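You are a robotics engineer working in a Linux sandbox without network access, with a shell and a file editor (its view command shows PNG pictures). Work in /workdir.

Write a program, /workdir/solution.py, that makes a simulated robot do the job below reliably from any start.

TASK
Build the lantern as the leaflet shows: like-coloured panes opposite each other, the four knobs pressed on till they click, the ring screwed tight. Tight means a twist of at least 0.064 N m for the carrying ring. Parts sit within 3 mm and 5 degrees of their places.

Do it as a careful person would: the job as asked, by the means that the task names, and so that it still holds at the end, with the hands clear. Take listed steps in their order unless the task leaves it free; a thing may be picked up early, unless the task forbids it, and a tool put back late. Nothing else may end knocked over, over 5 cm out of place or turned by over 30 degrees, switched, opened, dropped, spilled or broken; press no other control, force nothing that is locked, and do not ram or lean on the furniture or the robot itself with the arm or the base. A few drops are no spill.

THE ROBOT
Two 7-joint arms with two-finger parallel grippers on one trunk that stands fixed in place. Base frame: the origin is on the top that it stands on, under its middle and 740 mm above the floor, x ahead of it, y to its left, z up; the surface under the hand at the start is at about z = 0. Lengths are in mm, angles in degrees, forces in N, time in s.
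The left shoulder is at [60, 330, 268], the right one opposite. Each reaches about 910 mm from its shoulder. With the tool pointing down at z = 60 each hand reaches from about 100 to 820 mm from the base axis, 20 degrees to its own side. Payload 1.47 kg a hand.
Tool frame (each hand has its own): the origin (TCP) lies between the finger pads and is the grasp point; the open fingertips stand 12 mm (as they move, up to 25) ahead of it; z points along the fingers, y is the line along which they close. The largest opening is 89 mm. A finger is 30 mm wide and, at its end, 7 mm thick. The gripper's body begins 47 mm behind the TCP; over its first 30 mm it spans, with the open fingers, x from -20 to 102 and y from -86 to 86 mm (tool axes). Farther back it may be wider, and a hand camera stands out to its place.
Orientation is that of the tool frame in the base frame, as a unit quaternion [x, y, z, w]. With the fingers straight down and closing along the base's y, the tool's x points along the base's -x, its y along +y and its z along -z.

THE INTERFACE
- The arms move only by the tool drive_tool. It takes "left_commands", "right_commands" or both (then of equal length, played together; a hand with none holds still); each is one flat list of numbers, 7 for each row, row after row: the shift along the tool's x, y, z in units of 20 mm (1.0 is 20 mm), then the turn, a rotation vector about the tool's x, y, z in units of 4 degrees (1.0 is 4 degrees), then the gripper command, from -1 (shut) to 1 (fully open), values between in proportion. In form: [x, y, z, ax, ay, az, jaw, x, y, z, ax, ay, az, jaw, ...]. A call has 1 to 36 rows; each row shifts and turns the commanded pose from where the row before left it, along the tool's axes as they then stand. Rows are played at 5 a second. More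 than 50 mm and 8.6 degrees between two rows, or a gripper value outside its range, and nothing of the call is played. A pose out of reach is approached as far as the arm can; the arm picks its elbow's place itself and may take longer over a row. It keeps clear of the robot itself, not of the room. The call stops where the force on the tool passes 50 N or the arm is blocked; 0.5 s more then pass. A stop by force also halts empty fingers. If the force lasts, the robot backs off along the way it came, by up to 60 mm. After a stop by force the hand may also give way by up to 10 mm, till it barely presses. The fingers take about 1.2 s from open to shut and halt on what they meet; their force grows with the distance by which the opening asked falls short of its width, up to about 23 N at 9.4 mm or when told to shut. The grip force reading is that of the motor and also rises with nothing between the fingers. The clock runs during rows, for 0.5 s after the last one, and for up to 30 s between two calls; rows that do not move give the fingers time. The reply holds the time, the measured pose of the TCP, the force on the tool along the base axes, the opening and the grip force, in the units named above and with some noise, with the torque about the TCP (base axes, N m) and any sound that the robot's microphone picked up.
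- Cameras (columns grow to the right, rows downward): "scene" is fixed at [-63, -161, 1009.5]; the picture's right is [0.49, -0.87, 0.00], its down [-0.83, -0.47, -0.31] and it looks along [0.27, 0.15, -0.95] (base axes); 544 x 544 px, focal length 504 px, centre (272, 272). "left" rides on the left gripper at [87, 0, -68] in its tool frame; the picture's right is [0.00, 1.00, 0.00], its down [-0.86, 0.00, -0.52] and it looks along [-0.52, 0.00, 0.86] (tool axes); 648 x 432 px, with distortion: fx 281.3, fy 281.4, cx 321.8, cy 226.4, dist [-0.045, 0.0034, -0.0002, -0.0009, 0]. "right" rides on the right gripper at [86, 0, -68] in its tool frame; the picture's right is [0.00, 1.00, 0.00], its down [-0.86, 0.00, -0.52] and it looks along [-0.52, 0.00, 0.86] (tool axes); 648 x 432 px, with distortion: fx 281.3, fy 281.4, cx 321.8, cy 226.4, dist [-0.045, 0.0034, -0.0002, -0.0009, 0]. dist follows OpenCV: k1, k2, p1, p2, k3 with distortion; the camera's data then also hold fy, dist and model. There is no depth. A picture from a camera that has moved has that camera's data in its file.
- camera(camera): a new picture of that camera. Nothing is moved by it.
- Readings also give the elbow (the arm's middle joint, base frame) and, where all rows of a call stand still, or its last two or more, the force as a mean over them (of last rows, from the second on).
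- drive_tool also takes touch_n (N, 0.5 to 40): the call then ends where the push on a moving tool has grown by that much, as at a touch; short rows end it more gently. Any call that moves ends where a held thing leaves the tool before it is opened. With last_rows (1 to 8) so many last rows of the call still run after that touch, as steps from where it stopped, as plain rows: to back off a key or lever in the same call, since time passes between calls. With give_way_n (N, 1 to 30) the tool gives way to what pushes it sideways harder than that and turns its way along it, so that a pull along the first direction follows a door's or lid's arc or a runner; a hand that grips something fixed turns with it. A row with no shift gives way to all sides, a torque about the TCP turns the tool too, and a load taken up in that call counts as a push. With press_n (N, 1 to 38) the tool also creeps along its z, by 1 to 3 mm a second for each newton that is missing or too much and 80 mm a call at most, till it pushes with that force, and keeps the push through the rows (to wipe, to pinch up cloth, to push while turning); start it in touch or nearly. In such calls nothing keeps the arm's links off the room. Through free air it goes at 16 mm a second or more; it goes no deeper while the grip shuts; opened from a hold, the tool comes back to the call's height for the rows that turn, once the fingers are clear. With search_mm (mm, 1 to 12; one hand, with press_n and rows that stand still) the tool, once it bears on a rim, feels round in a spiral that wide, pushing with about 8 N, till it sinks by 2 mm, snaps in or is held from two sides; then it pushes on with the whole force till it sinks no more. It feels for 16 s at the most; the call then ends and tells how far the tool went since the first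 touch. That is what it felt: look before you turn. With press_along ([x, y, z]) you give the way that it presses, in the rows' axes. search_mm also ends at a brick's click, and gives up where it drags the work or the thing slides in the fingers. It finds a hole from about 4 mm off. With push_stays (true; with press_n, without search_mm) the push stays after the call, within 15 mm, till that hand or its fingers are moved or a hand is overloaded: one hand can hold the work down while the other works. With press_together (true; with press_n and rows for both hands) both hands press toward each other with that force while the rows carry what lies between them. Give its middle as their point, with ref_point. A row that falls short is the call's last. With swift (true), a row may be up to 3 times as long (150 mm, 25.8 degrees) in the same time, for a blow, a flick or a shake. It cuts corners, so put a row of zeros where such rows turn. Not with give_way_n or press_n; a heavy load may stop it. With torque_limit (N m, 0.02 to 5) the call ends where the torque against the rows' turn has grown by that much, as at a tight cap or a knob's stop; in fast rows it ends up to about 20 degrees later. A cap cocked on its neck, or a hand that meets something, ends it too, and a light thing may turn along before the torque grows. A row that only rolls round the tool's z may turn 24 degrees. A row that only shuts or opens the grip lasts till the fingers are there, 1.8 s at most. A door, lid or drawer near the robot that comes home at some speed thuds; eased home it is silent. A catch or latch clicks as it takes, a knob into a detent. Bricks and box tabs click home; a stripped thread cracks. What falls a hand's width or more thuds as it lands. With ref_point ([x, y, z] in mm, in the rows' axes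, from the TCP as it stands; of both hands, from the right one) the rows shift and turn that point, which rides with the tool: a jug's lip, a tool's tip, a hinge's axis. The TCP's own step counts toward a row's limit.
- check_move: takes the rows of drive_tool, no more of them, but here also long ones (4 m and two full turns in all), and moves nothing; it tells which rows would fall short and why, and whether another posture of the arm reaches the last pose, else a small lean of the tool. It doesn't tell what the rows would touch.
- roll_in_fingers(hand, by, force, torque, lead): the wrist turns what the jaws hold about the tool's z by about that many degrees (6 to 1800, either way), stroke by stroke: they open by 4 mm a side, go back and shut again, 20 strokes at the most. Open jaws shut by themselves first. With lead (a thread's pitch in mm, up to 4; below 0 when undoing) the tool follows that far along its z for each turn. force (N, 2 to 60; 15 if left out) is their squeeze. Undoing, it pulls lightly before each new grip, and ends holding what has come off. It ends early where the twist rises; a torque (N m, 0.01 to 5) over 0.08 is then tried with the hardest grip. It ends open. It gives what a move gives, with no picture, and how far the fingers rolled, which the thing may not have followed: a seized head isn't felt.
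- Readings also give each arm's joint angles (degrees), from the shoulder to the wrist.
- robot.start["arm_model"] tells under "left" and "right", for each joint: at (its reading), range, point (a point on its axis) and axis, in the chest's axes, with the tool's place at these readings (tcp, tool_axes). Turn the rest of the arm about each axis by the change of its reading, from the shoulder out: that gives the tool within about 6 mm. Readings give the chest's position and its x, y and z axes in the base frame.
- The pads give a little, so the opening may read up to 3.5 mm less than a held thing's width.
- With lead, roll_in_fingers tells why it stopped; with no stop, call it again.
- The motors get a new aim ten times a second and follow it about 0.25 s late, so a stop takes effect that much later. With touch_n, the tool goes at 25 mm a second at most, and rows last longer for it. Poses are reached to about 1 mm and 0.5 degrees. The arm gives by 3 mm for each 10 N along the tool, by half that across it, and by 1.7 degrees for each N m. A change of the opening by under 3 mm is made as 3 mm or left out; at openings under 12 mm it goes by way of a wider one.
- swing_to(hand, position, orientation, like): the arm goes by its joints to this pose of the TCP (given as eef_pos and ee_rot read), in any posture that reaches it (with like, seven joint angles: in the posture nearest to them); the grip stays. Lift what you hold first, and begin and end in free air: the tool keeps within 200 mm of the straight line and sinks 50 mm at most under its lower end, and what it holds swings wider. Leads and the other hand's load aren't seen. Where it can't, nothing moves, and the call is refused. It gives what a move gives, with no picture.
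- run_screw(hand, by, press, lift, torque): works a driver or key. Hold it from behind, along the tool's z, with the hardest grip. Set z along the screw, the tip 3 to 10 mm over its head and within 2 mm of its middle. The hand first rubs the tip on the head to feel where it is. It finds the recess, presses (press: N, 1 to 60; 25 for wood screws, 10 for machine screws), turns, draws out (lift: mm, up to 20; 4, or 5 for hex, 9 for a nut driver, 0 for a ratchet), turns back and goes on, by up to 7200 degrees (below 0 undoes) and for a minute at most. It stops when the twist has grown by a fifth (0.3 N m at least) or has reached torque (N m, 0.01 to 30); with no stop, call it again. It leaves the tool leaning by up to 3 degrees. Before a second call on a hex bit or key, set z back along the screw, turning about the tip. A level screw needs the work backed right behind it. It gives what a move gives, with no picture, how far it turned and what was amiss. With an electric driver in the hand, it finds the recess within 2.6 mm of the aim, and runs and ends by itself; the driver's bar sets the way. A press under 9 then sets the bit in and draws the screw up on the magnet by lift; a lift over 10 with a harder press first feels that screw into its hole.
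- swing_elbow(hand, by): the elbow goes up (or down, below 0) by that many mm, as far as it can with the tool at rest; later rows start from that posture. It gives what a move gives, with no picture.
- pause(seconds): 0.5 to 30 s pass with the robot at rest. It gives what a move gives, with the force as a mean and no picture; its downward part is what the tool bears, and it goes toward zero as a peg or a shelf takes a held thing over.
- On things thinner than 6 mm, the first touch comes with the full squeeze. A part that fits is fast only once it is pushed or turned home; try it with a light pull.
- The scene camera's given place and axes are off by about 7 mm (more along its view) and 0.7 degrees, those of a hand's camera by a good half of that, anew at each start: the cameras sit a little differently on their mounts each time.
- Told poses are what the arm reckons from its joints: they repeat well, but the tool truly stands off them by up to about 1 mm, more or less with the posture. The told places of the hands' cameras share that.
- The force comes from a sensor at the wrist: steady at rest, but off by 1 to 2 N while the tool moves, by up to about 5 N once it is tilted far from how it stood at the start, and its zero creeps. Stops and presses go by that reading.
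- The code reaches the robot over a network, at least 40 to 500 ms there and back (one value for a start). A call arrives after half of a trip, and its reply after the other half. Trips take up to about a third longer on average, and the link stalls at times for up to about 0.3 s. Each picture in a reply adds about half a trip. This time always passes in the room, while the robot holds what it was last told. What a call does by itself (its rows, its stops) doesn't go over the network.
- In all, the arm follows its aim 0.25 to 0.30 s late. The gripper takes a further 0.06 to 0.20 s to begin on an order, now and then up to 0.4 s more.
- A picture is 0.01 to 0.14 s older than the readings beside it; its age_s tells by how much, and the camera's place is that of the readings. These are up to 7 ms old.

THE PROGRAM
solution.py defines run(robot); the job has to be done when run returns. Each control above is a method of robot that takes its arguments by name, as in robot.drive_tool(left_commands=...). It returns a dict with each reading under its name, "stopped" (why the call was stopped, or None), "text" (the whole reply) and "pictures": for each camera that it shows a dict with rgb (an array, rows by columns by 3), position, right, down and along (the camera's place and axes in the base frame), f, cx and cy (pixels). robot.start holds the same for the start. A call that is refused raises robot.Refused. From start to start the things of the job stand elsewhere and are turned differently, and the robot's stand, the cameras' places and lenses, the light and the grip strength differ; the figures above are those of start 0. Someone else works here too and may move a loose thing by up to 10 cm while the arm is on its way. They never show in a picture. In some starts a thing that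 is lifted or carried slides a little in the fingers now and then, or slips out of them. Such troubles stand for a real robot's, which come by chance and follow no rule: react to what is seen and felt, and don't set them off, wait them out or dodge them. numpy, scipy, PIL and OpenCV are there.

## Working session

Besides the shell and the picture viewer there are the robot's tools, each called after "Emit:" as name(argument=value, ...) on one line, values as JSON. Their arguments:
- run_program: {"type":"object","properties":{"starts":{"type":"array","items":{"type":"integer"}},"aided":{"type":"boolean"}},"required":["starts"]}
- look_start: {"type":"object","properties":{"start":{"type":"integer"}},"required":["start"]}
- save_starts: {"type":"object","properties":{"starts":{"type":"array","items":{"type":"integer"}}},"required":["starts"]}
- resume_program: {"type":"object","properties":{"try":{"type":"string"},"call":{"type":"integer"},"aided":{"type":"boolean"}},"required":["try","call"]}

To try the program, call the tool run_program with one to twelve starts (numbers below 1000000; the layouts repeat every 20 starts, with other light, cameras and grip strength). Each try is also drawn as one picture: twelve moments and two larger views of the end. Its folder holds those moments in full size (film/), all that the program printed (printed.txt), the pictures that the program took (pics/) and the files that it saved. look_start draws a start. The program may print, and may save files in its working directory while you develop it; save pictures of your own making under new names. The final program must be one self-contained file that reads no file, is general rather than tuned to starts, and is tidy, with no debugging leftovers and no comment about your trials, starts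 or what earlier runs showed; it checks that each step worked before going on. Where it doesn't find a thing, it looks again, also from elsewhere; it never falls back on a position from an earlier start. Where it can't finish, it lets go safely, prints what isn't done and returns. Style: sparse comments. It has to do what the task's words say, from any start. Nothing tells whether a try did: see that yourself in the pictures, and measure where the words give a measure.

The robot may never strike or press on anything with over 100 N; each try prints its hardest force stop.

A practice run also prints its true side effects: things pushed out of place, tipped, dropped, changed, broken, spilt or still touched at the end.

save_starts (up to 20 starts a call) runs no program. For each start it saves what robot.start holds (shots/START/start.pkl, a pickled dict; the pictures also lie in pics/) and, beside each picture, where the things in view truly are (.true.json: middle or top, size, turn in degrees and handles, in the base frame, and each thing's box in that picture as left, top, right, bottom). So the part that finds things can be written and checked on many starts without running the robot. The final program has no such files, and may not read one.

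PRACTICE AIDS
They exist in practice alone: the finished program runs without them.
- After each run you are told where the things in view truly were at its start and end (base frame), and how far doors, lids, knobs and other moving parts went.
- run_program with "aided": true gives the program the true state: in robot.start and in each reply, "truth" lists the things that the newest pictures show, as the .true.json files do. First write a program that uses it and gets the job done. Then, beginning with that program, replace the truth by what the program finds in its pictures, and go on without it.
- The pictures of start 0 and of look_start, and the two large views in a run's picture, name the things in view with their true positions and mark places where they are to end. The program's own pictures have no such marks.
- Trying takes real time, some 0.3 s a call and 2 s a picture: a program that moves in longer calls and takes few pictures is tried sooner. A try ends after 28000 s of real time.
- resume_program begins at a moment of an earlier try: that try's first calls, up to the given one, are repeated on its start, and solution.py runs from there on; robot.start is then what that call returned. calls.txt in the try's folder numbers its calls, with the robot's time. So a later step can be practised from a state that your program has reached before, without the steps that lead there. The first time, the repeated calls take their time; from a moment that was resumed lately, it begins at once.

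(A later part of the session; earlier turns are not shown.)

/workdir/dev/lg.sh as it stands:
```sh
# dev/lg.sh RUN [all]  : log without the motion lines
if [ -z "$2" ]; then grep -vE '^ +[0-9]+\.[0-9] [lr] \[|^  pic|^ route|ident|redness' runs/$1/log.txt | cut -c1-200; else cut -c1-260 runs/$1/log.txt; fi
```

```bash
cd /workdir; bash dev/lg.sh 022_start117 | awk '/^STEP fetch post/{p=1} p' | cut -c1-150 | awk '!/probe/||++n%8==1' | head -70
```

```text
STEP fetch post @313
  sight post (353.7 174.3 15.9 | yaw 90.9 tilt 0.0 dir -101) matched 0.84
  racked post at [353.7 174.3  77.9] tilt 0 dir -101 TRUE d [-0.3 -0.7 -0.1] tilt 0 yaw -89.0
STEP mount post @330
  load post [-0.   0.1  0. ] [ 0. -0. -0.] q 0.75
  held post at [340.8  14.  143.9] tilt 0 dir -79 TRUE d [-0.2 -1.  -0.1] tilt 0 yaw -90.0
  lantern [-0.4  0.3 -0.9] -0.1 matched 0.88 1
  probe 0.0 0.0 short by -0.3 [ 0.6 -0.7  1.2]
  fitted post at [340.   14.4  96. ] tilt 0 dir 0 TRUE d [ 0.  -0.6  0. ] tilt 0 yaw -90.0
  verify [ 0.4 -0.3  0.1] tilt 0.0 matched 0.44
STEP fetch post @343
  sight post (353.4 224.0 15.5 | yaw 90.7 tilt 0.0 dir -119) matched 0.79
  racked post at [353.4 224.   77.5] tilt 0 dir -119 TRUE d [ 0.4 -1.  -0.5] tilt 0 yaw -89.0
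STEP mount post @358
  load post [-0.   0.1  0.1] [ 0. -0. -0.] q 0.61
  held post at [254.2  14.3 144.6] tilt 0 dir -22 TRUE d [ 0.2 -1.7 -0.4] tilt 0 yaw -90.0
  lantern [-0.2  0.3 -0.5] -0.1 matched 0.76 1
  fitted post at [253.9  14.6  96. ] tilt 0 dir 0 TRUE d [-0.1  0.6  0. ] tilt 0 yaw -90.0
  verify [-0.  -3.1 -0.1] tilt 0.0 matched 0.62
STEP fetch post @372
  sight post (352.7 274.1 15.7 | yaw 90.4 tilt 0.0 dir -135) matched 0.73
  racked post at [352.7 274.1  77.7] tilt 0 dir -135 TRUE d [-0.3 -0.9 -0.3] tilt 0 yaw -89.0
STEP mount post @387
  load post [-0.  -0.   0.3] [-0. -0.  0.] q 0.84
  held post at [340.1 -72.5 143.7] tilt 0 dir 172 TRUE d [ 0.1 -1.5 -0.3] tilt 0 yaw -90.0
  lantern [ 0.2  0.4 -0.3] 0.1 matched 0.75 1
  probe -1.1 2.0 short by 14.8 [-0.6  0.1  1.8]
  probe -1.4 -4.2 short by 14.2 [ 0.  -0.4  1.7]
FAILED the post does not go into its seat
STEP mount post @464
  load post [  0.   -0.1 -10.2] [-0. -0.  0.] q 0.33
  held post at [338.8 -70.9 143.9] tilt 0 dir -25 TRUE d [-4.2  0.1 -1.1] tilt 11 yaw 180.0
  lantern [ 0.5 -0.7 -0.2] 0.2 matched 0.61 1
  fitted post at [340.9 -71.5  96. ] tilt 0 dir 0 TRUE d [36.9  0.5 39. ] tilt 90 yaw -21.0
  verify [-3.8 -3.6  0.3] tilt 0.0 matched 0.33
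  fitted post at [340.9 -71.5  96. ] tilt 0 dir 0 TRUE d [36.9  0.5 39. ] tilt 90 yaw -21.0
  verify [ 1.  -1.6 -0.1] tilt 0.0 matched 0.29
  fitted post at [340.9 -71.5  96. ] tilt 0 dir 0 TRUE d [36.9  0.5 39. ] tilt 90 yaw -21.0
  verify [-1.8 -0.1  0. ] tilt 0.0 matched 0.12
FAILED the post is not in its seat
STEP search post @490
STEP fetch post @518
  sight post (352.1 325.6 15.7 | yaw -89.5 tilt 0.0 dir 173) matched 0.89
  racked post at [352.1 325.6  77.7] tilt 0 dir 173 TRUE d [ 0.1  0.6 -0.3] tilt 0 yaw -89.0
STEP mount post @556
  load post [-0.   0.1  0.4] [ 0. -0. -0.] q 0.75
  held post at [341.9 -70.3 143.6] tilt 0 dir -37 TRUE d [ 1.9  0.7 -0.4] tilt 0 yaw -179.0
  lantern [-0.4  0.4 -0. ] -0.4 matched 0.60 1
FAILED the post does not go into its seat
STEP mount post @568
  load post [-0.  -0.  -0.3] [-0. -0.  0.] q 0.76
  held post at [339.6 -70.3 144. ] tilt 0 dir 44 TRUE d [-0.4  1.7 -1. ] tilt 1 yaw -90.0
  lantern [ 0.3 -0.4 -1.1] 0.2 matched 0.57 1
FAILED the post does not go into its seat
STEP mount post @579
  load post [-0.   0.   0.1] [ 0. -0. -0.] q 0.67
  held post at [339.7 -71.9 143.6] tilt 0 dir 118 TRUE d [-2.3  0.1 -0.4] tilt 1 yaw 0.0
  lantern [-0.   0.2 -0.2] 0.1 matched 0.48 1
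FAILED the post does not go into its seat
STEP mount post @591
  load post [-0.   0.1  0.2] [ 0. -0. -0.] q 0.67
  held post at [339.6 -71.8 143.4] tilt 0 dir -33 TRUE d [-1.4  0.2 -0.6] tilt 1 yaw 0.0
  lantern [0.2 0.1 0.2] -0.2 matched 0.46 1
FAILED the post does not go into its seat
STEP mount post @600
  load post [-0.   0.1  0. ] [ 0. -0. -0.] q 0.75
  held post at [340.4 -70.7 144. ] tilt 0 dir -138 TRUE d [-0.6  2.3 -1. ] tilt 1 yaw -90.0
  lantern [ 0.4 -0.6 -0.3] 0.1 matched 0.59 1
  probe 0.0 0.0 short by 28.8 [-0.3  0.2  1.3]
FAILED the post does not go into its seat
```

```bash
cd /workdir; ls; wc -l src/*; cat dev/mk.sh; ls runs | tail -20
```

```text
__pycache__
dev
pics
runs
shots
solution.py
src
src_ctx5
src_ctx6
src_ctx8
start0
   185 src/p1.py
   190 src/p2.py
   291 src/p3.py
   180 src/p4.py
   301 src/p5.py
   219 src/p6.py
   172 src/p7.py
   266 src/p8.py
   367 src/p9.py
  2171 total
#!/bin/bash
# dev/mk.sh [experiment]  -> solution.py with the dev lines
cd /workdir; cat src/p1.py dev/dbg.py $(ls src/p[2-9].py) $1 > solution.py; python3 -m py_compile solution.py
020_start16
020_start3
020_start51
020_start70
021_start81
021_start83
021_start85
021_start87
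021_start88
021_start89
021_start90
021_start96
022_start100
022_start102
022_start104
022_start106
022_start111
022_start112
022_start113
022_start117
```

```bash
cd /workdir; cat src/p1*.py src/p2*.py
```

```text
"""Builds the jali lantern: plinth, burner, posts, panes, roof, knobs and carrying ring.

Lengths are in mm and angles in degrees. A pose is a 4 x 4 matrix; a part's own frame has its
origin in the middle of its underside and z along its axis.
"""
from collections import namedtuple
from contextlib import suppress
from copy import copy
from functools import lru_cache
from itertools import chain, islice, product

import cv2
import numpy as np
from scipy.optimize import minimize
from scipy.spatial.transform import Rotation

UP = np.array([0.0, 0.0, 1.0])
CORNERS = list(product((1, -1), (-1, 1)))


class Failed(Exception):
    """A step did not work."""


# ---------------------------------------------------------------- geometry

def shift(x=0.0, y=0.0, z=0.0):
    pose = np.eye(4)
    pose[:3, 3] = x, y, z
    return pose


def turn(x=0.0, y=0.0, z=0.0):
    pose = np.eye(4)
    pose[:3, :3] = cv2.Rodrigues(np.radians(np.array([x, y, z], float)))[0]
    return pose


def flat(x, y, z, yaw):
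    return shift(x, y, z) @ turn(z=yaw)


def nudged(pose, step):
    return pose @ shift(*step[:3]) @ turn(*step[3:6])


def moved(pose, points):
    return np.asarray(points, float) @ pose[:3, :3].T + pose[:3, 3]


def inverse(pose):
    return np.linalg.inv(pose)


def length(vector):
    return np.linalg.norm(vector, axis=-1)


def heading(vector):
    return np.degrees(np.arctan2(vector[1], vector[0]))


def tilt(pose):
    return np.degrees(np.arccos(np.clip(pose[2, 2], -1, 1)))


def apart(a, b):
    return length(a[:3, 3] - b[:3, 3])


def rotation_between(a, b):
    return np.degrees(Rotation.from_matrix(a[:3, :3].T @ b[:3, :3]).as_rotvec())


def between(a, b, share):
    pose = a @ turn(*(rotation_between(a, b) * share))
    pose[:3, 3] += (b[:3, 3] - a[:3, 3]) * share
    return pose


def raised(pose, height):
    return shift(z=height) @ pose


def along(a, b, step):
    count = max(apart(a, b), 2.5 * length(rotation_between(a, b))) // step
    return [between(a, b, share) for share in np.linspace(0, 1, int(count) + 2)]


def through(poses, step):
    return [pose for a, b in zip(poses, poses[1:]) for pose in along(a, b, step)]


def alike(a, b):
    return apart(a, b) < 12 and length(rotation_between(a, b)) < 18


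def grid(*axes):
    return np.stack(np.meshgrid(*axes, indexing='ij'), -1).reshape(-1, len(axes))


def span(low, high, step):
    return np.linspace(low, high, int(np.ceil(abs(high - low) / step)) + 1)


def circle(radius, z, count=16):
    angle = np.arange(count) * 2 * np.pi / count
    return np.c_[radius * np.cos(angle), radius * np.sin(angle), np.full(count, z)]


class Box:
    """A box in a frame, its upright edges rounded; a cylinder when fully rounded."""

    def __init__(self, pose, x, y, z, rounding=0.0):
        limits = np.array([x, y, z], float)
        self.pose = pose @ shift(*limits.mean(1))
        self.half = np.abs(limits[:, 1] - limits[:, 0]) / 2
        self.rounding = rounding

    def distance(self, points):
        out = np.abs((points - self.pose[:3, 3]) @ self.pose[:3, :3]) - self.half
        x, y, z = out[..., 0] + self.rounding, out[..., 1] + self.rounding, out[..., 2]
        side = np.hypot(x.clip(0), y.clip(0)) + np.maximum(x, y).clip(None, 0) - self.rounding
        return np.hypot(side.clip(0), z.clip(0)) + np.maximum(side, z).clip(None, 0)

    def hides(self, origin, rays, margin, reach=np.inf):
        start = (origin - self.pose[:3, 3]) @ self.pose[:3, :3]
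        rate = 1 / (rays @ self.pose[:3, :3] + 1e-9)
        middle, half = -start * rate, (self.half + margin) * np.abs(rate)
        return (middle + half).min(-1).clip(None, reach) > (middle - half).max(-1).clip(0)


def block(pose, half, low, high):
    return Box(pose, (-half, half), (-half, half), (low, high))


def cylinder(pose, radius, low, high):
    return Box(pose, (-radius, radius), (-radius, radius), (low, high), radius)


# ---------------------------------------------------------------- the gripper

DOWN = turn(y=180)
CAMERA = shift(86.5, 0, -68) @ turn(y=-31.18) @ turn(z=90)


def fingertip(opening):
    """How far the fingertips stand ahead of the TCP."""
    return np.sqrt(55 ** 2 - (opening / 2 - 8.93) ** 2) - 30


def gripper_boxes(tool, opening):
    """The fingertips and fingers first, then the linkage, body, camera and wrist."""
    end, half, boxes = fingertip(opening), opening / 2, []
    for x, width, z in ((15.5, 7, (end - 10, end)), (16, 14, (end - 40, end - 10)), (12, 30, (end - 62, end - 34))):
        boxes += [Box(tool, (-x, x), (side * half, side * (half + width)), z) for side in (1, -1)]
    reach = 54 + 0.36 * opening
    return boxes + [Box(tool, (-9, 9), (-reach, reach), (-72, -38)), Box(tool, (-24, 32), (-53, 53), (-160, -47)),
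                    Box(tool, (-57, -24), (-30, 30), (-120, -83)), Box(tool, (32, 105), (-20, 20), (-100, -53)),
                    cylinder(tool, 40, -215, -110)]


@lru_cache(None)
def gripper_cloud(opening):
    """Points on the gripper's skin in the tool frame, and the room that each should keep."""
    points, room = [], []
    for index, box in enumerate(gripper_boxes(np.eye(4), opening)):
        step, margin = ((3.5, 0), (6, 1), (10, 3), (14, 7))[min(index // 2, 3)]
        cloud = moved(box.pose, grid(*[span(-half, half, step) for half in box.half]))
        cloud = cloud[np.abs(box.distance(cloud)) < step / 4]
        points.append(cloud)
        room.append(np.full(len(cloud), margin))
    return np.vstack(points), np.concatenate(room)


def clearance(points, room, boxes, most=40.0):
    """By how much the points stay clear of the boxes beyond the room they should keep."""
    low, high = (points - np.c_[room]).min(0), (points + np.c_[room]).max(0)
    for box in boxes:
        extent = np.abs(box.pose[:3, :3]) @ box.half + most
        if (box.pose[:3, 3] + extent > low).all() and (box.pose[:3, 3] - extent < high).all():
            most = min(most, (box.distance(points) - room).min())
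    return most


# ---------------------------------------------------------------- the arms

def flipped(joints):
    return abs(joints[4]) > 100 and joints[5] < 10


class Arm:
    """The kinematics of one arm, for many postures at once."""

    def __init__(self, model, chest):
        self.home, self.limits = np.array(model['at']), np.array(model['range'])
        self.points = np.array(model['point']) + chest
        self.axes = np.array(model['axis']) / length(model['axis'])[:, None]
        self.tool = shift(*(model['tcp'] + chest))
        self.tool[:3, :3] = Rotation.from_matrix(np.array(model['tool_axes']).T).as_matrix()

    def forward(self, joints):
        """The tool's poses, and a point on each joint's axis with that axis."""
        joints = np.atleast_2d(joints)
        poses, points, axes = np.tile(np.eye(4), (len(joints), 1, 1)), [], []
        for point, axis, angles in zip(self.points, self.axes, np.radians(joints - self.home).T):
            points.append(poses[:, :3, :3] @ point + poses[:, :3, 3])
            axes.append(poses[:, :3, :3] @ axis)
            cross, angles = np.cross(np.eye(3), axis), angles[:, None, None]
            poses[:, :3, :3] = poses[:, :3, :3] @ (np.eye(3) + np.sin(angles) * cross + (1 - np.cos(angles)) * cross @ cross)
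            poses[:, :3, 3] = points[-1] - poses[:, :3, :3] @ point
        return poses @ self.tool, np.stack(points, 1), np.stack(axes, 1)

    def strain(self, joints):
        """How awkward a posture is, and the slope of that."""
        low = np.maximum(0, self.limits[:, 0] + 25 - joints)
        high = np.maximum(0, joints - self.limits[:, 1] + 25)
        weights = np.array([0, 0.3, 1, 0, 0.1, 0, 0])
        return (weights * joints ** 2 + 8 * low ** 2 + 8 * high ** 2).sum(-1) / 1e3, weights * joints + 8 * (high - low)

    def solve(self, pose, seeds, rounds=40):
        joints = np.array(np.atleast_2d(seeds), float)
        for left in range(rounds, 0, -1):
            poses, points, axes = self.forward(joints)
            twist = Rotation.from_matrix(pose[:3, :3] @ poses[:, :3, :3].transpose(0, 2, 1)).as_rotvec()
            error = np.c_[pose[:3, 3] - poses[:, :3, 3], 200 * twist]
            slopes = np.concatenate([np.cross(axes, poses[:, None, :3, 3] - points), 200 * axes], 2)
            undo = slopes @ np.linalg.inv(slopes.transpose(0, 2, 1) @ slopes + 50 * np.eye(6))
            change = np.degrees(undo @ error[..., None])
            if left > 6:
                ease = -0.25 * self.strain(joints)[1][..., None]
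                change += np.clip(ease - undo @ slopes.transpose(0, 2, 1) @ ease, -60, 60)
            change = change[..., 0] * np.minimum(1, 20 / np.abs(change).max(1).clip(1e-9))
            joints = np.clip(joints + change, self.limits[:, 0] + 3, self.limits[:, 1] - 3)
        return joints[length(error) < 1]

    def postures(self, pose):
        """The distinct postures that reach a pose, the easiest first."""
        swivel = heading(pose[:3, 3] - 215 * pose[:3, 2] - self.points[0]) * self.axes[0, 2]
        wrists = ((0, 50), (0, -30), (90, 60), (-90, 60), (150, 60), (-150, 60))
        joints = self.solve(pose, [(swivel, 0, 0, 120, *wrist, roll) for wrist in wrists for roll in (-120, 0, 120)])
        found = []
        for posture in joints[np.argsort(self.strain(joints)[0])]:
            if all(np.abs(posture - other).max() > 25 for other in found):
                found.append(posture)
        return found

    def balls(self, joints):
        """Balls that hold the forearm and the wrist in these postures: their middles and radii."""
        tools, points, axes = self.forward(joints)
        elbow, wrist, tail = points[:, 3], points[:, 5], tools[:, :3, 3] - 250 * tools[:, :3, 2]
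        forearm = axes[:, 4] * ((elbow - wrist) * axes[:, 4]).sum(1, keepdims=True)
        middles = [elbow] + [wrist + forearm * share for share in span(1, 0, 0.2)] + [(wrist + tail) / 2, tail, tail + 40 * tools[:, :3, 2]]
        return np.vstack(middles), np.repeat([70, 65, 65, 68, 78, 84, 84, 68, 60, 54], len(tools))


class Hand:
    """One hand: its readings, the pose it was last told and what it holds."""

    def __init__(self, robot, name):
        self.robot, self.name = robot, name
        self.side = 1 if name == 'left' else -1
        self.arm = Arm(robot.start['arm_model'][name], np.array(robot.start['chest position']))
        self.base = self.arm.points[0]
        self.lens = Lens()
        self.part = self.held = self.bound_for = None
        self.way_out, self.barred, self.known_postures, self.heard = [], [], {}, ''
        self.parked = self.may_flip = False
        self.parking = flat(250, 540 * self.side, 400, 60 * self.side) @ DOWN
        self.read(robot.start)
        self.aim = self.pose
        self.jaw = float(np.clip((self.opening - 43.9) / 44.9, -1, 1))

    def read(self, reply):
        self.pose = shift(*reply[self.name + '_eef_pos'])
        self.pose[:3, :3] = Rotation.from_quat(reply[self.name + '_ee_rot']).as_matrix()
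        self.joints = np.array(reply[self.name + '_joint angles'])
        self.opening = reply[self.name + '_opening']
        self.force = np.array(reply[self.name + '_wrist_force'])
        self.torque = np.array(reply[self.name + '_ft_torque'])
        self.stopped = reply.get('stopped')
        self.leaning = 'blocked' in (self.stopped or '') or 'leant on' in reply.get('text', '')
        self.heard += ' '.join(line for line in reply.get('text', '').splitlines() if line.startswith('heard'))
        self.reply = reply  #D

    def postures(self, pose):
        """Postures for this pose or one very like it."""
        key = tuple(np.round(np.r_[pose[:3, 3] / 14, pose[:3, :3].ravel() * 14]))
        if key not in self.known_postures:
            self.known_postures[key] = self.arm.postures(pose)
        return [joints for joints in self.known_postures[key] if self.may_flip or not flipped(joints)]

    def bars(self, goal, joints):
        """Whether a route like this one has proved impossible."""
        return any(np.abs(joints - route.joints).max() < 25 and alike(goal, route.goal) for route in self.barred)

    @property
    def roll(self):
        """The last joint's angle, counted about the tool's z."""
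        return self.joints[6] * np.sign(self.arm.axes[6] @ self.arm.tool[:3, 2])

    def effort(self, joints):
        return np.abs(joints - self.joints).max() / 100 + 1.5 * self.parked

    def rows(self, start, end, step, twist):
        change = rotation_between(start, end)
        count = int(np.ceil(max(1, apart(start, end) / step, length(change) / twist)))
        move = (end[:3, 3] - start[:3, 3]) / count / 20
        return [[*(move @ between(start, end, i / count)[:3, :3]), *(change / count / 4), self.jaw] for i in range(count)]

    def still(self, count):
        return [[0] * 6 + [self.jaw]] * count

    def drive(self, rows, **options):
        for first in range(0, len(rows), 36):
            commands = {self.name + '_commands': [float(value) for row in rows[first:first + 36] for value in row]}
            self.read(self.robot.drive_tool(**commands, **options))
            note(self, options)  #D
            if self.stopped:
                self.aim = self.pose
                break
        self.check_load()
        if options and self.leaning:
            raise Failed(f'the {self.name} arm meets something')

    def check_load(self):
        part = self.part
        if part and (self.opening < 1.2 or 'held thing left' in (self.stopped or '')):
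            self.read(self.robot.pause(seconds=2))
            if self.opening < 1.2:
                part.lose(self.pose @ self.held)
                self.part = None
            raise Failed(f'the {part.kind.name} slipped')

    def go(self, pose, step=30, twist=8, wait=0, **options):
        rows = self.rows(self.aim, pose, step, twist) + self.still(wait)
        self.aim = pose
        self.drive(rows, **options)

    def can_go(self, *poses):
        rows = [row for a, b in zip((self.aim,) + poses, poses) for row in self.rows(a, b, 120, 30)]
        reply = self.robot.check_move(**{self.name + '_commands': [float(value) for row in rows for value in row]})
        log('   check', reply['text']) if 'fall short' in reply['text'] else None  #D
        return self.name + ' hand would fall short' not in reply

    def grip(self, width):
        self.jaw = float(np.clip((width - 43.9) / 44.9, -1, 1)) if width else -1.0
        self.drive(self.still(1))

    def open(self, width):
        if abs(self.opening - width) > 2:
            self.grip(width)

    def swing(self, joints, pose=None):
        pose, self.stopped = self.arm.forward(joints)[0][0] if pose is None else pose, None
        try:
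            self.read(self.robot.swing_to(hand=self.name, position=pose[:3, 3].tolist(), like=joints.tolist(),
                                          orientation=Rotation.from_matrix(pose[:3, :3]).as_quat().tolist()))
        except self.robot.Refused as error:
            log('   refused', joints.round(), error)  #D
            return False
        self.aim = self.pose if self.stopped else pose
        note(self, {'swing': joints.round().tolist()})  #D
        self.check_load()
        return not self.stopped

    def look(self, tag=''):
        """A picture; the hand must be at rest and touch nothing."""
        reply = self.robot.camera(camera=self.name)
        view = View(reply['pictures'][self.name], self.lens, self.pose[:3, 3], self.opening)
        self.aim = view.tool
        keep(self, reply, view, tag)  #D
        return view
```

```bash
cd /workdir; cat src/p3.py src/p4.py
```

```text
# ---------------------------------------------------------------- pictures

class Lens:
    """Corrections to the told place of a hand's camera."""

    def __init__(self):
        self.fix = np.zeros(6)
        self.offsets = []
        self.felt = np.array([-0.38, -0.25, 4.1])


def ramp(value, low, high):
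    return np.clip((value - low) / (high - low), 0, 1)


class View:
    """One picture of a hand's camera."""

    def __init__(self, picture, lens, tcp, opening):
        self.rgb = picture['rgb']
        self.focal = np.array([picture['f'], picture.get('fy', picture['f'])], float)
        self.centre = np.array([picture['cx'], picture['cy']], float)
        self.dist = np.array(picture.get('dist', np.zeros(5)), float)
        told = shift(*picture['position'])
        axes = np.array([picture['right'], picture['down'], picture['along']]).T
        told[:3, :3] = Rotation.from_matrix(axes).as_matrix()
        self.told = told @ inverse(CAMERA)
        self.lens, self.opening = lens, opening
        lens.offsets.append(self.told[:3, 3] - tcp)
        self.classify()
        self.place()

    @property
    def image(self):
        return cv2.GaussianBlur(self.rgb.astype(np.float32), (0, 0), 0.6)

    def map(self, material):
        return self.maps[material] / np.float32(64)

    def place(self, fix=None):
        fix = self.lens.fix if fix is None else fix
        self.tool = shift(*-np.median(self.lens.offsets, 0)) @ self.told
        pose = nudged(self.tool @ shift(*CAMERA[:3, 3]), fix)
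        self.origin, self.axes = pose[:3, 3], pose[:3, :3] @ CAMERA[:3, :3]
        return self

    def classify(self):
        """Maps of the materials, with the felt's colour as the white balance."""
        image = self.image
        levels = np.log(image + 4)
        tone = np.dstack([levels[..., 0] - levels[..., 1], levels[..., 2] - levels[..., 1], levels[..., 1]])
        green = (tone[..., 0] < -0.22) & (tone[..., 1] > -0.45) & (tone[..., 2] > 3.2)
        if green.mean() > 0.08:
            self.lens.felt = np.median(tone[green], 0)
        red, blue, light = np.moveaxis(tone - self.lens.felt, 2, 0)
        ground = green | (np.abs(red - 0.58) < 0.05) & (np.abs(blue - 0.05) < 0.05)
        if ground.mean() > 0.03:
            light = light - np.median(light[ground])
        felt, copper = ramp(red, 0.3, 0.16), ramp(red, 0.75, 0.9)
        grey = ramp(blue, 0.1, 0.2) * ramp(image[..., 1], 225, 190)
        gold = 0.6 * np.clip((0.63 - red - blue) / 0.21, -1, 1.3) + 0.4 * np.clip(light / 0.8, -0.3, 2)
        gold = np.maximum(gold, ramp(image[..., 1], 190, 225)) * (1 - felt) * (1 - copper) * (1 - grey)
        maps = {'felt': 2 * felt - 1, 'dark': 2 * ramp(light, -0.35, -0.75) - 1, 'red': red,
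                'white': 2 * ramp(np.abs(red - 0.38) + np.abs(blue - 0.26), 0.2, 0.1) * ramp(light, 0.1, 0.4) - 1,
                'gold': gold * ramp(light, -0.9, -0.3), 'copper': (2 * copper - 1) * ramp(light, -1.6, -1.0)}
        for outline in cv2.findContours((maps['copper'] > 0.3).astype(np.uint8), cv2.RETR_EXTERNAL, cv2.CHAIN_APPROX_SIMPLE)[0]:
            cv2.drawContours(maps['copper'], [outline], -1, 1, cv2.FILLED)
        maps['brass'] = 2 * ramp(maps['gold'], 0.2, 0.7) - 1
        self.maps = {name: (64 * values).round().clip(-127, 127).astype(np.int8) for name, values in maps.items()}

    def project(self, points):
        seen = (points - self.origin) @ self.axes
        plane = seen[..., :2] / seen[..., 2:].clip(1)
        x, y = plane[..., :1], plane[..., 1:]
        r = (x * x + y * y).clip(0, 4)
        k1, k2, p1, p2, k3 = self.dist
        skew = np.concatenate([2 * p1 * x * y + p2 * (r + 2 * x * x), p1 * (r + 2 * y * y) + 2 * p2 * x * y], -1)
        return (plane * (1 + r * (k1 + r * (k2 + r * k3))) + skew) * self.focal + self.centre

    def rays(self, pixels):
        plane = ((np.asarray(pixels, float) - self.centre) / self.focal).reshape(-1, 1, 2)
        plane = cv2.undistortPoints(plane, np.eye(3), self.dist).reshape(-1, 2)
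        return np.c_[plane, np.ones(len(plane))] @ self.axes.T

    def on_level(self, pixels, z):
        rays = self.rays(pixels)
        return self.origin + rays * (z - self.origin[2]) / rays[:, 2:].clip(None, -1e-3)

    def inside(self, pixels, margin=4):
        return ((pixels > margin) & (pixels < np.array(self.rgb.shape[1::-1]) - margin - 1)).all(-1)

    def sample(self, image, pixels):
        pixels = np.atleast_3d(pixels if pixels.ndim == 3 else pixels[None]).clip(-9, 9999).astype(np.float32)
        return cv2.remap(image, pixels, None, cv2.INTER_LINEAR)

    def shows(self, points, boxes):
        """Which of the points lie in the picture and behind neither the fingers nor a box."""
        shown = self.inside(self.project(points), 8) & ((points - self.origin) @ self.axes[:, 2] > 30)
        for box in list(boxes) + self.fingers():
            shown &= ~box.hides(self.origin, points - self.origin, 0, 0.97)
        return shown

    def fingers(self):
        return gripper_boxes(self.tool, self.opening)[:6]

    def hidden(self, boxes, margin):
        """Which pixels show one of the boxes."""
        rows, columns = self.rgb.shape[:2]
        rays = self.rays(grid(np.arange(0.5, rows, 2), np.arange(0.5, columns, 2))[:, ::-1])
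        rays /= length(rays)[:, None]
        mask = np.zeros(len(rays), np.uint8)
        for box in boxes:
            towards = box.pose[:3, 3] - self.origin
            near = (rays @ towards) ** 2 > towards @ towards - length(box.half + margin) ** 2
            mask[near] |= box.hides(self.origin, rays[near], margin)
        return cv2.resize(mask.reshape(-1, (columns + 1) // 2), (columns, rows), interpolation=cv2.INTER_NEAREST) > 0


# ---------------------------------------------------------------- fitting edges

def line(a, b, step=1.5, gap=0.0):
    """Points on an edge: each row holds a place and the edge's direction."""
    a, b = np.array(a, float), np.array(b, float)
    way = (b - a) / length(b - a)
    places = a + span(gap, length(b - a) - gap, step)[:, None] * way
    return np.c_[places, np.tile(way, (len(places), 1))]


def rectangle(x, y, z, step, gap=1.5):
    corners = [(x[0], y[0], z), (x[1], y[0], z), (x[1], y[1], z), (x[0], y[1], z)]
    return np.vstack([line(a, b, step, gap) for a, b in zip(corners, corners[1:] + corners[:1])])


def rim(radius, z, count, x=0.0, y=0.0):
    around = circle(1, 0, count)
    return np.c_[around * radius + (x, y, z), np.cross(UP, around)]


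def placed(pose, edges):
    return np.c_[moved(pose, edges[:, :3]), edges[:, 3:] @ pose[:3, :3].T]


def finger_edges(opening):
    end, edges = fingertip(opening), []
    for side in (1, -1):
        inner, outer = side * (opening / 2 + 0.12), side * (opening / 2 + 6.97)
        edges += [line((15.07, inner + 2.9 * side, end - 1.73), (15.07, outer - side, end - 1.73), 0.6),
                  line((16, outer, end - 4), (16, outer, end - 11)),
                  line((11, inner, end - 1.41), (-10, inner, end - 1.41), 2.4),
                  line((-14.71, inner, end - 6), (-14.71, inner, end - 30), 2.7)]
    return np.vstack(edges)


def normals(view, edges):
    pixels = view.project(edges[:, :3])
    way = view.project(edges[:, :3] + 0.2 * edges[:, 3:]) - pixels
    return pixels, way[:, ::-1] * (1, -1) / (length(way)[:, None] + 1e-9)


def find_edges(view, edges, reach):
    """The strongest step within reach of each edge point: its pixel, normal and weight."""
    pixels, across = normals(view, edges)
    steps = np.arange(-reach - 1, reach + 1.01, 0.5)
    profile = view.sample(view.image, pixels[:, None] + steps[None, :, None] * across[:, None])
    slope, steps = length(profile[:, 2:] - profile[:, :-2]), steps[1:-1]
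    best = np.argmax((slope * np.exp(-0.5 * (steps / reach) ** 2))[:, 1:-1], 1) + 1
    a, b, c = (slope[np.arange(len(best)), best + k] for k in (-1, 0, 1))
    offset = steps[best] + 0.5 * np.clip(0.5 * (a - c) / np.minimum(a - 2 * b + c, -1e-3), -1, 1)
    good = view.inside(pixels, reach + 2) & (b > 5) & (b >= a) & (b >= c)
    return pixels + offset[:, None] * across, across, good * np.minimum(1, b / 15)


def fit_edges(views, model, guess, spread, reaches=(5, 3, 2, 2)):
    """Fits model(parameters, view) to the pictures; also gives the share of its edges that is matched."""
    values, prior = np.array(guess, float), 1 / np.array(spread, float) ** 2
    for reach in reaches:
        found = [find_edges(view, model(values, view), reach) for view in views]
        trust = np.concatenate([weight for _, _, weight in found])

        def errors(trial):
            places = [view.project(model(trial, view)[:, :3]) for view in views]
            return np.concatenate([((at - seen) * across).sum(1) for at, (seen, across, _) in zip(places, found)])

        error = errors(values)
        slopes = np.array([errors(values + step) - error for step in np.eye(len(values)) * 0.01]) / 0.01
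        change = np.zeros(len(values))
        for _ in range(6):
            weighted = slopes * trust / (1 + ((error + change @ slopes) * 4 / reach) ** 2)
            change = -np.linalg.solve(weighted @ slopes.T + np.diag(prior), weighted @ error + (values - guess) * prior)
        values = values + change
    return values, np.mean((np.abs(errors(values)) < 0.8) & (trust > 0.3))


def fit_pose(views, edges, pose, spread, reaches=(5, 3, 2, 2)):
    step, matched = fit_edges(views, lambda step, view: placed(nudged(pose, step), edges), np.zeros(6), spread, reaches)
    return nudged(pose, step), matched


def edge_strength(view, edges, offsets, width, most):
    """For each offset, how strong the picture's steps are under the shifted edges."""
    image, across, strength = view.image, normals(view, edges)[1] * width, []
    for some in np.array_split(offsets, len(offsets) // 500 + 1):
        pixels = view.project(edges[None, :, :3] + some[:, None])
        slope = length(view.sample(image, pixels + across) - view.sample(image, pixels - across))
        strength.append((np.minimum(slope, most) * view.inside(pixels)).sum(1))
    return np.concatenate(strength)


def seek_pose(view, edges, pose, reach, spread, boxes=(), reaches=(4, 3, 2, 2)):
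    """Fits the edges that the picture can show, after a search so far along each of the pose's axes."""
    edges = edges[view.shows(moved(pose, edges[:, :3]), boxes)]
    if len(edges) < 20:
        return pose, 0.0
    offsets = grid(*[span(-size, size, 0.6) for size in reach])
    pose = pose @ shift(*offsets[np.argmax(edge_strength(view, placed(pose, edges), offsets @ pose[:3, :3].T, 1, 40))])
    return fit_pose([view], edges, pose, spread, reaches)


def seek_bowl(view, pose, reach, leans):
    """Fits the burner's rim and as much of its floor as shows through the rim, from several starting leans."""
    floor, fits = rim(14.85, 17, 70), []
    for x, y in leans:
        start = pose @ shift(z=28) @ turn(x, y) @ shift(z=-28)
        eye = moved(inverse(start), view.origin)
        crossing = floor[:, :2] + (eye[:2] - floor[:, :2]) * 15 / (eye[2] - 17)
        edges = np.vstack([rim(20.85, 32, 30), rim(19.35, 32, 30), floor[length(crossing) < 18]])
        fits.append(seek_pose(view, edges, start, reach, [2, 2, 2, 4, 4, 0.01], reaches=(3, 2, 1.5, 1.5)))
    return max(fits, key=lambda fit: fit[1])


PLINTH_HEIGHT = 38
PLINTH_EDGES = np.vstack([rectangle((-56.05, 56.05), (-56.05, 56.05), PLINTH_HEIGHT, 4)] + [
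    rectangle((43 * i - 5.25, 43 * i + 5.25), (43 * j - 5.25, 43 * j + 5.25), PLINTH_HEIGHT, 1.5) for i, j in CORNERS])
ROOF_EDGES = np.vstack([rectangle((-56, 56), (-56, 56), 3, 4)] + [rim(3.9, 3, 14, 43 * i, 43 * j) for i, j in CORNERS])
POST_TOP_EDGES = np.vstack([rectangle((3.5 * i, 6.1 * i), (3.5 * j, 6.1 * j), 111.3, 0.7, 0.6) for i, j in CORNERS])
# Posts and panes are seen from their +x side.
POST_EDGES = np.vstack([POST_TOP_EDGES] + [edge for y in (1, -1) for edge in (
    line((7, 7 * y, 40), (7, 7 * y, 75), 5), line((7, 2.6 * y, 108), (7, 6.4 * y, 108), 0.4),
    line((7, 7 * y, 108), (6.1, 6.1 * y, 111.3), 0.7, 0.5), line((7, 2 * y, 108), (6.1, 3.5 * y, 111.3), 0.7, 0.5))])
PANE_TOP_EDGES = np.vstack([line((-37, y, 93), (37, y, 93), 5) for y in (1.5, -1.5)]
                           + [line((x, -0.6, 93), (x, 0.6, 93), 0.15) for x in (39, -39)])


def seek_pane(view, pose):
    """How a pane has shifted and slid in the fingers, from its corners and the joint in its frame."""
    offsets, image = grid(span(-5, 5, 0.25), [0], span(-32, 3, 0.5)), view.image
    score = -offsets[:, 0] ** 2 / 12 - np.minimum(offsets[:, 2] ** 2 / 3, 1)
    for x, z, weight in ((39, 0, 1.5), (39, 93, 1.5), (31, 93, 1), (-39, 93, 0.7)):
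        pixels = view.project(moved(pose, offsets[:, None] + grid([x], span(-0.8, 0.8, 0.4), [z])))
        a, b, c = (view.sample(image, pixels + (0, row)).mean(1) for row in (-1.5, 0, 1.5))
        clarity = np.hypot(length(a - c), length(a - 2 * b + c)) * view.inside(pixels).all(1)
        score += weight * np.log1p(clarity.clip(0, 60) / 3)
    return pose @ shift(*offsets[np.argmax(score)])


def calibrate_on_fingers(lens, views):
    """Finds where the camera sits on its mount from the fingers' outline."""
    offsets = grid(*[span(-12, 12, 1)] * 3)
    score = 0
    for view in views:
        edges = placed(view.place(np.zeros(6)).tool, finger_edges(view.opening))
        score = score + edge_strength(view, edges, -offsets @ view.tool[:3, :3].T, 2, 30)

    def model(fix, view):
        return placed(view.place(fix).tool, finger_edges(view.opening))

    fits = []
    for _ in range(4):
        best = offsets[np.argmax(score)]
        score[length(offsets - best) < 4] = 0
        fits.append(fit_edges(views, model, [*best, 0, 0, 0], [5] * 3 + [0.5] * 3, (4, 3, 2, 2)))
    lens.fix, matched = max(fits, key=lambda fit: fit[1])
    for view in views:
        view.place()
    return matched


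def calibrate_on_plinth(lens, views, plinth):
    """Refines the camera's place and the plinth's pose together."""
    def model(values, view):
        view.place(values[6:])
        fingers = placed(view.tool, finger_edges(view.opening))
        return np.vstack([placed(nudged(plinth, values), PLINTH_EDGES), fingers])

    values, matched = fit_edges(views, model, [0] * 6 + list(lens.fix), [5, 5, 3, 1, 1, 3] + [3] * 3 + [1] * 3)
    lens.fix = values[6:]
    for view in views:
        view.place()
    return nudged(plinth, values), matched


# ---------------------------------------------------------------- loose parts and their outlines

def lathe(profile):
    return [np.vstack([circle(r0, z0), circle(r1, z1)]) for (z0, r0), (z1, r1) in zip(profile, profile[1:])]


def brick(x, y, low, high):
    return grid((-x, x), (-y, y), (low, high))


def hoop(radius, tube, height):
    ball = np.vstack([circle(tube, 0, 8), circle(tube, 0, 8)[:, [0, 2, 1]], circle(tube, 0, 8)[:, [2, 0, 1]]])
    knots = circle(radius, 0, 12)[:, [0, 2, 1]] + (0, 0, height)
    return [np.vstack([a + ball, b + ball]) for a, b in zip(knots, np.roll(knots, 1, 0))]


class Kind:
    """A sort of part.

    pieces: convex pieces of its outline; solids: (half x, half y, low, high, round) for keeping clear;
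    lying: the tilt of its axis and the height of its middle where it lies flat;
    period: the turn about its axis after which it looks the same.
    """

    def __init__(self, name, material, pieces, solids, lying, period):
        self.name, self.material, self.solids, self.lying, self.period = name, material, solids, lying, period
        self.symmetric = period < 90
        self.points = np.vstack(pieces)
        self.cuts = np.cumsum([0] + [len(piece) for piece in pieces])
        self.half = np.ptp(self.points, axis=0) / 2
        self.middle = np.array([0, 0, self.half[2]])
        self.cloud = np.vstack([self.points] + [grid(span(-x, x, 14), span(-y, y, 14), span(low, high, 14))
                                                for x, y, low, high, rounded in solids if not rounded and x > 6])

    def pose(self, middle, direction, slope, roll=90):
        return flat(*middle, direction) @ turn(y=slope) @ turn(z=roll) @ shift(*-self.middle)


KNOB = Kind('knob', 'brass', lathe([(0, 7), (3, 7), (5.5, 5.6), (9, 8), (17, 8), (22, 4.2), (26, 0.8)]),
            [(8, 8, 0, 20, True), (5, 5, 20, 26, True)], (87, 8), 20)
RING = Kind('ring', 'brass', lathe([(0, 9.5), (8, 9.3), (13, 7), (16, 4)]) + hoop(15, 3.1, 30),
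            [(9.5, 9.5, 0, 16, True), (18, 3, 21, 39, False), (13, 3, 15, 48, False)], (99, 6.3), 180)
BURNER = Kind('burner', 'copper',
              lathe([(32, 2), (30, 21), (20, 20.3), (14.5, 17.8), (11, 14), (8.5, 11), (5, 15), (0, 14.7)]),
              [(16, 16, 0, 12, True), (21, 21, 12, 32, True)], (76, 18.5), 20)
POST = Kind('post', 'brass', [brick(5, 5, 0, 16), brick(7, 7, 16, 111)] + lathe([(111, 3), (124, 1.5)]),
            [(5, 5, 0, 16, False), (7, 7, 16, 111, False), (3, 3, 111, 124, True)], (90, 7), 90)
PANE = Kind('pane', 'brass', [brick(39, 1.5, 0, 93)], [(39, 1.5, 0, 93, False)], (90, 1.5), 180)
ROOF = Kind('roof', 'brass', [brick(56, 56, 0, 3)] + lathe([(3, 34), (18, 32), (38, 11), (54, 12), (65, 2.5)]),
            [(56, 56, 0, 3, False), (34, 34, 3, 26, True), (25, 25, 26, 37, True), (12, 12, 37, 54, True),
             (2.5, 2.5, 54, 65, True)], (0, 32.5), 90)
PLINTH = Kind('plinth', 'brass', [brick(64, 64, 0, 24), brick(56, 56, 24, 38)] + lathe([(38, 21), (43, 21)]),
              [(64, 64, 0, 24, False), (56, 56, 24, 38, False), (21, 21, 38, 43, True)], (0, 21.5), 90)
LANTERN = Kind('lantern', 'brass', [brick(64, 64, 0, 197)],
               [(64, 64, 0, 24, False), (56, 56, 24, 162, False), (25, 25, 162, 197, True)], (0, 98), 90)
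SMALL = (KNOB, RING, BURNER)


class Part:
    """state is one of racked, loose, held, fitted and lost."""

    def __init__(self, kind, pose, score=0.0, state='loose'):
        self.kind, self.pose, self.score, self.state = kind, pose, score, state
        self.home = pose
        self.leaning = self.inspected = self.handy = self.sought = self.red = False

    def lose(self, near):
        self.pose, self.state = near, 'lost'
        self.leaning = self.inspected = self.handy = self.sought = False

    @property
    def upright(self):
        return tilt(self.pose) < (40 if self.kind is BURNER else 12)

    @property
    def middle(self):
        return moved(self.pose, self.kind.middle)

    def boxes(self):
        return [Box(self.pose, (-x, x), (-y, y), (low, high), x * rounded) for x, y, low, high, rounded in self.kind.solids]


class Patch:
    """An enlarged cut of a material map, on which outlines are drawn and scored."""
    ZOOM = 3

    def __init__(self, view, kind, middle, values, room=16):
        self.view, self.kind = view, kind
        scale = view.focal[0] / max(30, (middle - view.origin) @ view.axes[:, 2])
        self.area = (self.ZOOM * scale) ** -2
        size = int(min(200, (length(kind.half) + room) * scale))
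        self.corner = np.round(view.project(middle)) - size
        warp = np.c_[np.eye(2) / self.ZOOM, self.corner]
        self.values = cv2.warpAffine(values, warp, (2 * size * self.ZOOM,) * 2,
                                     flags=cv2.INTER_LINEAR | cv2.WARP_INVERSE_MAP)

    def outline(self, pose):
        pixels = (self.view.project(moved(pose, self.kind.points)) - self.corner) * self.ZOOM
        pixels = (pixels.clip(-2000, 2000) * 16).astype(np.int32)
        mask = np.zeros(self.values.shape, np.uint8)
        # A standing burner's wall mirrors the ground: only its top counts.
        cuts = self.kind.cuts[:2] if self.kind is BURNER and pose[2, 2] > 0.95 else self.kind.cuts
        for first, last in zip(cuts, cuts[1:]):
            cv2.fillConvexPoly(mask, cv2.convexHull(pixels[first:last]), 1, cv2.LINE_8, 4)
        return mask

    def score(self, pose):
        mask = self.outline(pose)
        return cv2.mean(self.values, mask)[0] * cv2.countNonZero(mask) * self.area

    def slide(self, pose):
        """The pose shifted, on its level, to where its outline fits best."""
        mask = self.outline(pose)
        x, y, width, height = cv2.boundingRect(mask)
        if not width:
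            return pose, 0.0
        match = cv2.matchTemplate(self.values[::2, ::2].copy(),
                                  mask[y:y + height:2, x:x + width:2].astype(np.float32), cv2.TM_CCORR)
        _, best, _, at = cv2.minMaxLoc(match)
        middle = moved(pose, self.kind.middle)
        pixel = self.view.project(middle) + (2 * np.array(at) - (x, y)) / self.ZOOM
        return shift(*(self.view.on_level(pixel, middle[2])[0] - middle)) @ pose, 4 * best * self.area

    def fill(self, pose):
        """How wholly the outline is filled with the material where it can be seen, up to 1."""
        mask = self.outline(pose)
        return cv2.mean(self.values, mask)[0] / max(0.35, cv2.mean(np.abs(self.values), mask)[0])

    def contrast(self, pose):
        """How much more of the material lies inside the outline than around it, from 0 to 2."""
        mask = self.outline(pose)
        width = 2 * int(3 / np.sqrt(self.area)) + 1
        around = cv2.dilate(mask, np.ones((width, width), np.uint8)) - mask
        return cv2.mean(self.values, mask)[0] - cv2.mean(self.values, around)[0]


def fit_outline(patches, posed, count, stiffness=0.0):
    """The pose posed(step) whose outline fits best; a unit step should move it by about a millimetre."""
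    def misfit(step):
        return np.sum(stiffness * step ** 2) - np.mean([patch.score(posed(step)) for patch in patches])

    best = np.zeros(count)
    for size in (2.0, 0.8):
        simplex = best + np.vstack([np.zeros(count), np.eye(count) * size])
        found = minimize(misfit, best, method='Nelder-Mead',
                         options={'initial_simplex': simplex, 'xatol': size / 10, 'fatol': 1, 'maxfev': 40 * count})
        best = found.x
    return Part(patches[0].kind, posed(best), -found.fun)


def refine(patches, pose, free):
    """Fits the outline: on its level only, or free in all directions."""
    kind = patches[0].kind
    middle = moved(pose, kind.middle)
    swing = np.degrees(1 / kind.half[2])
    level_axis = turn(z=heading(pose[:3, 2]))[:3, 1]

    def posed(step):
        x, y, yaw, z, lean, roll = np.r_[step, np.zeros(6 - len(step))]
        about = flat(x, y, z, yaw * swing) @ turn(*level_axis * lean * swing)
        return shift(*middle) @ about @ shift(*-middle) @ pose @ turn(z=6 * roll)

    return fit_outline(patches, posed, (5 if kind.symmetric else 6) if free else 3)


def guesses(patch, place, level, leaning):
    """Poses of a part near a place, the best fitting first: lying or standing, or else leaning on something."""
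    kind = patch.kind
    slope, height = kind.lying
    if not leaning:
        rests = [(slope, 0, height, 360), (0, 0, kind.half[2], kind.period)] + [(134, 0, 10.5, 360)] * (kind is KNOB)
    elif kind.symmetric:
        rests = [(slope + lean, 0, height + 2, 360) for lean in (22, -22)]
    else:
        rests = [(slope + lean, roll, height + 7, 360) for lean, roll in ((20, -30), (20, 30), (10, -55), (10, 55), (-20, 0))]
    poses = [kind.pose((*place[:2], level + height), direction, slope, 90 + roll)
             for slope, roll, height, most in rests for direction in range(0, most, 20)]
    return sorted((Part(kind, *patch.slide(pose)) for pose in poses), key=lambda part: -part.score)
```

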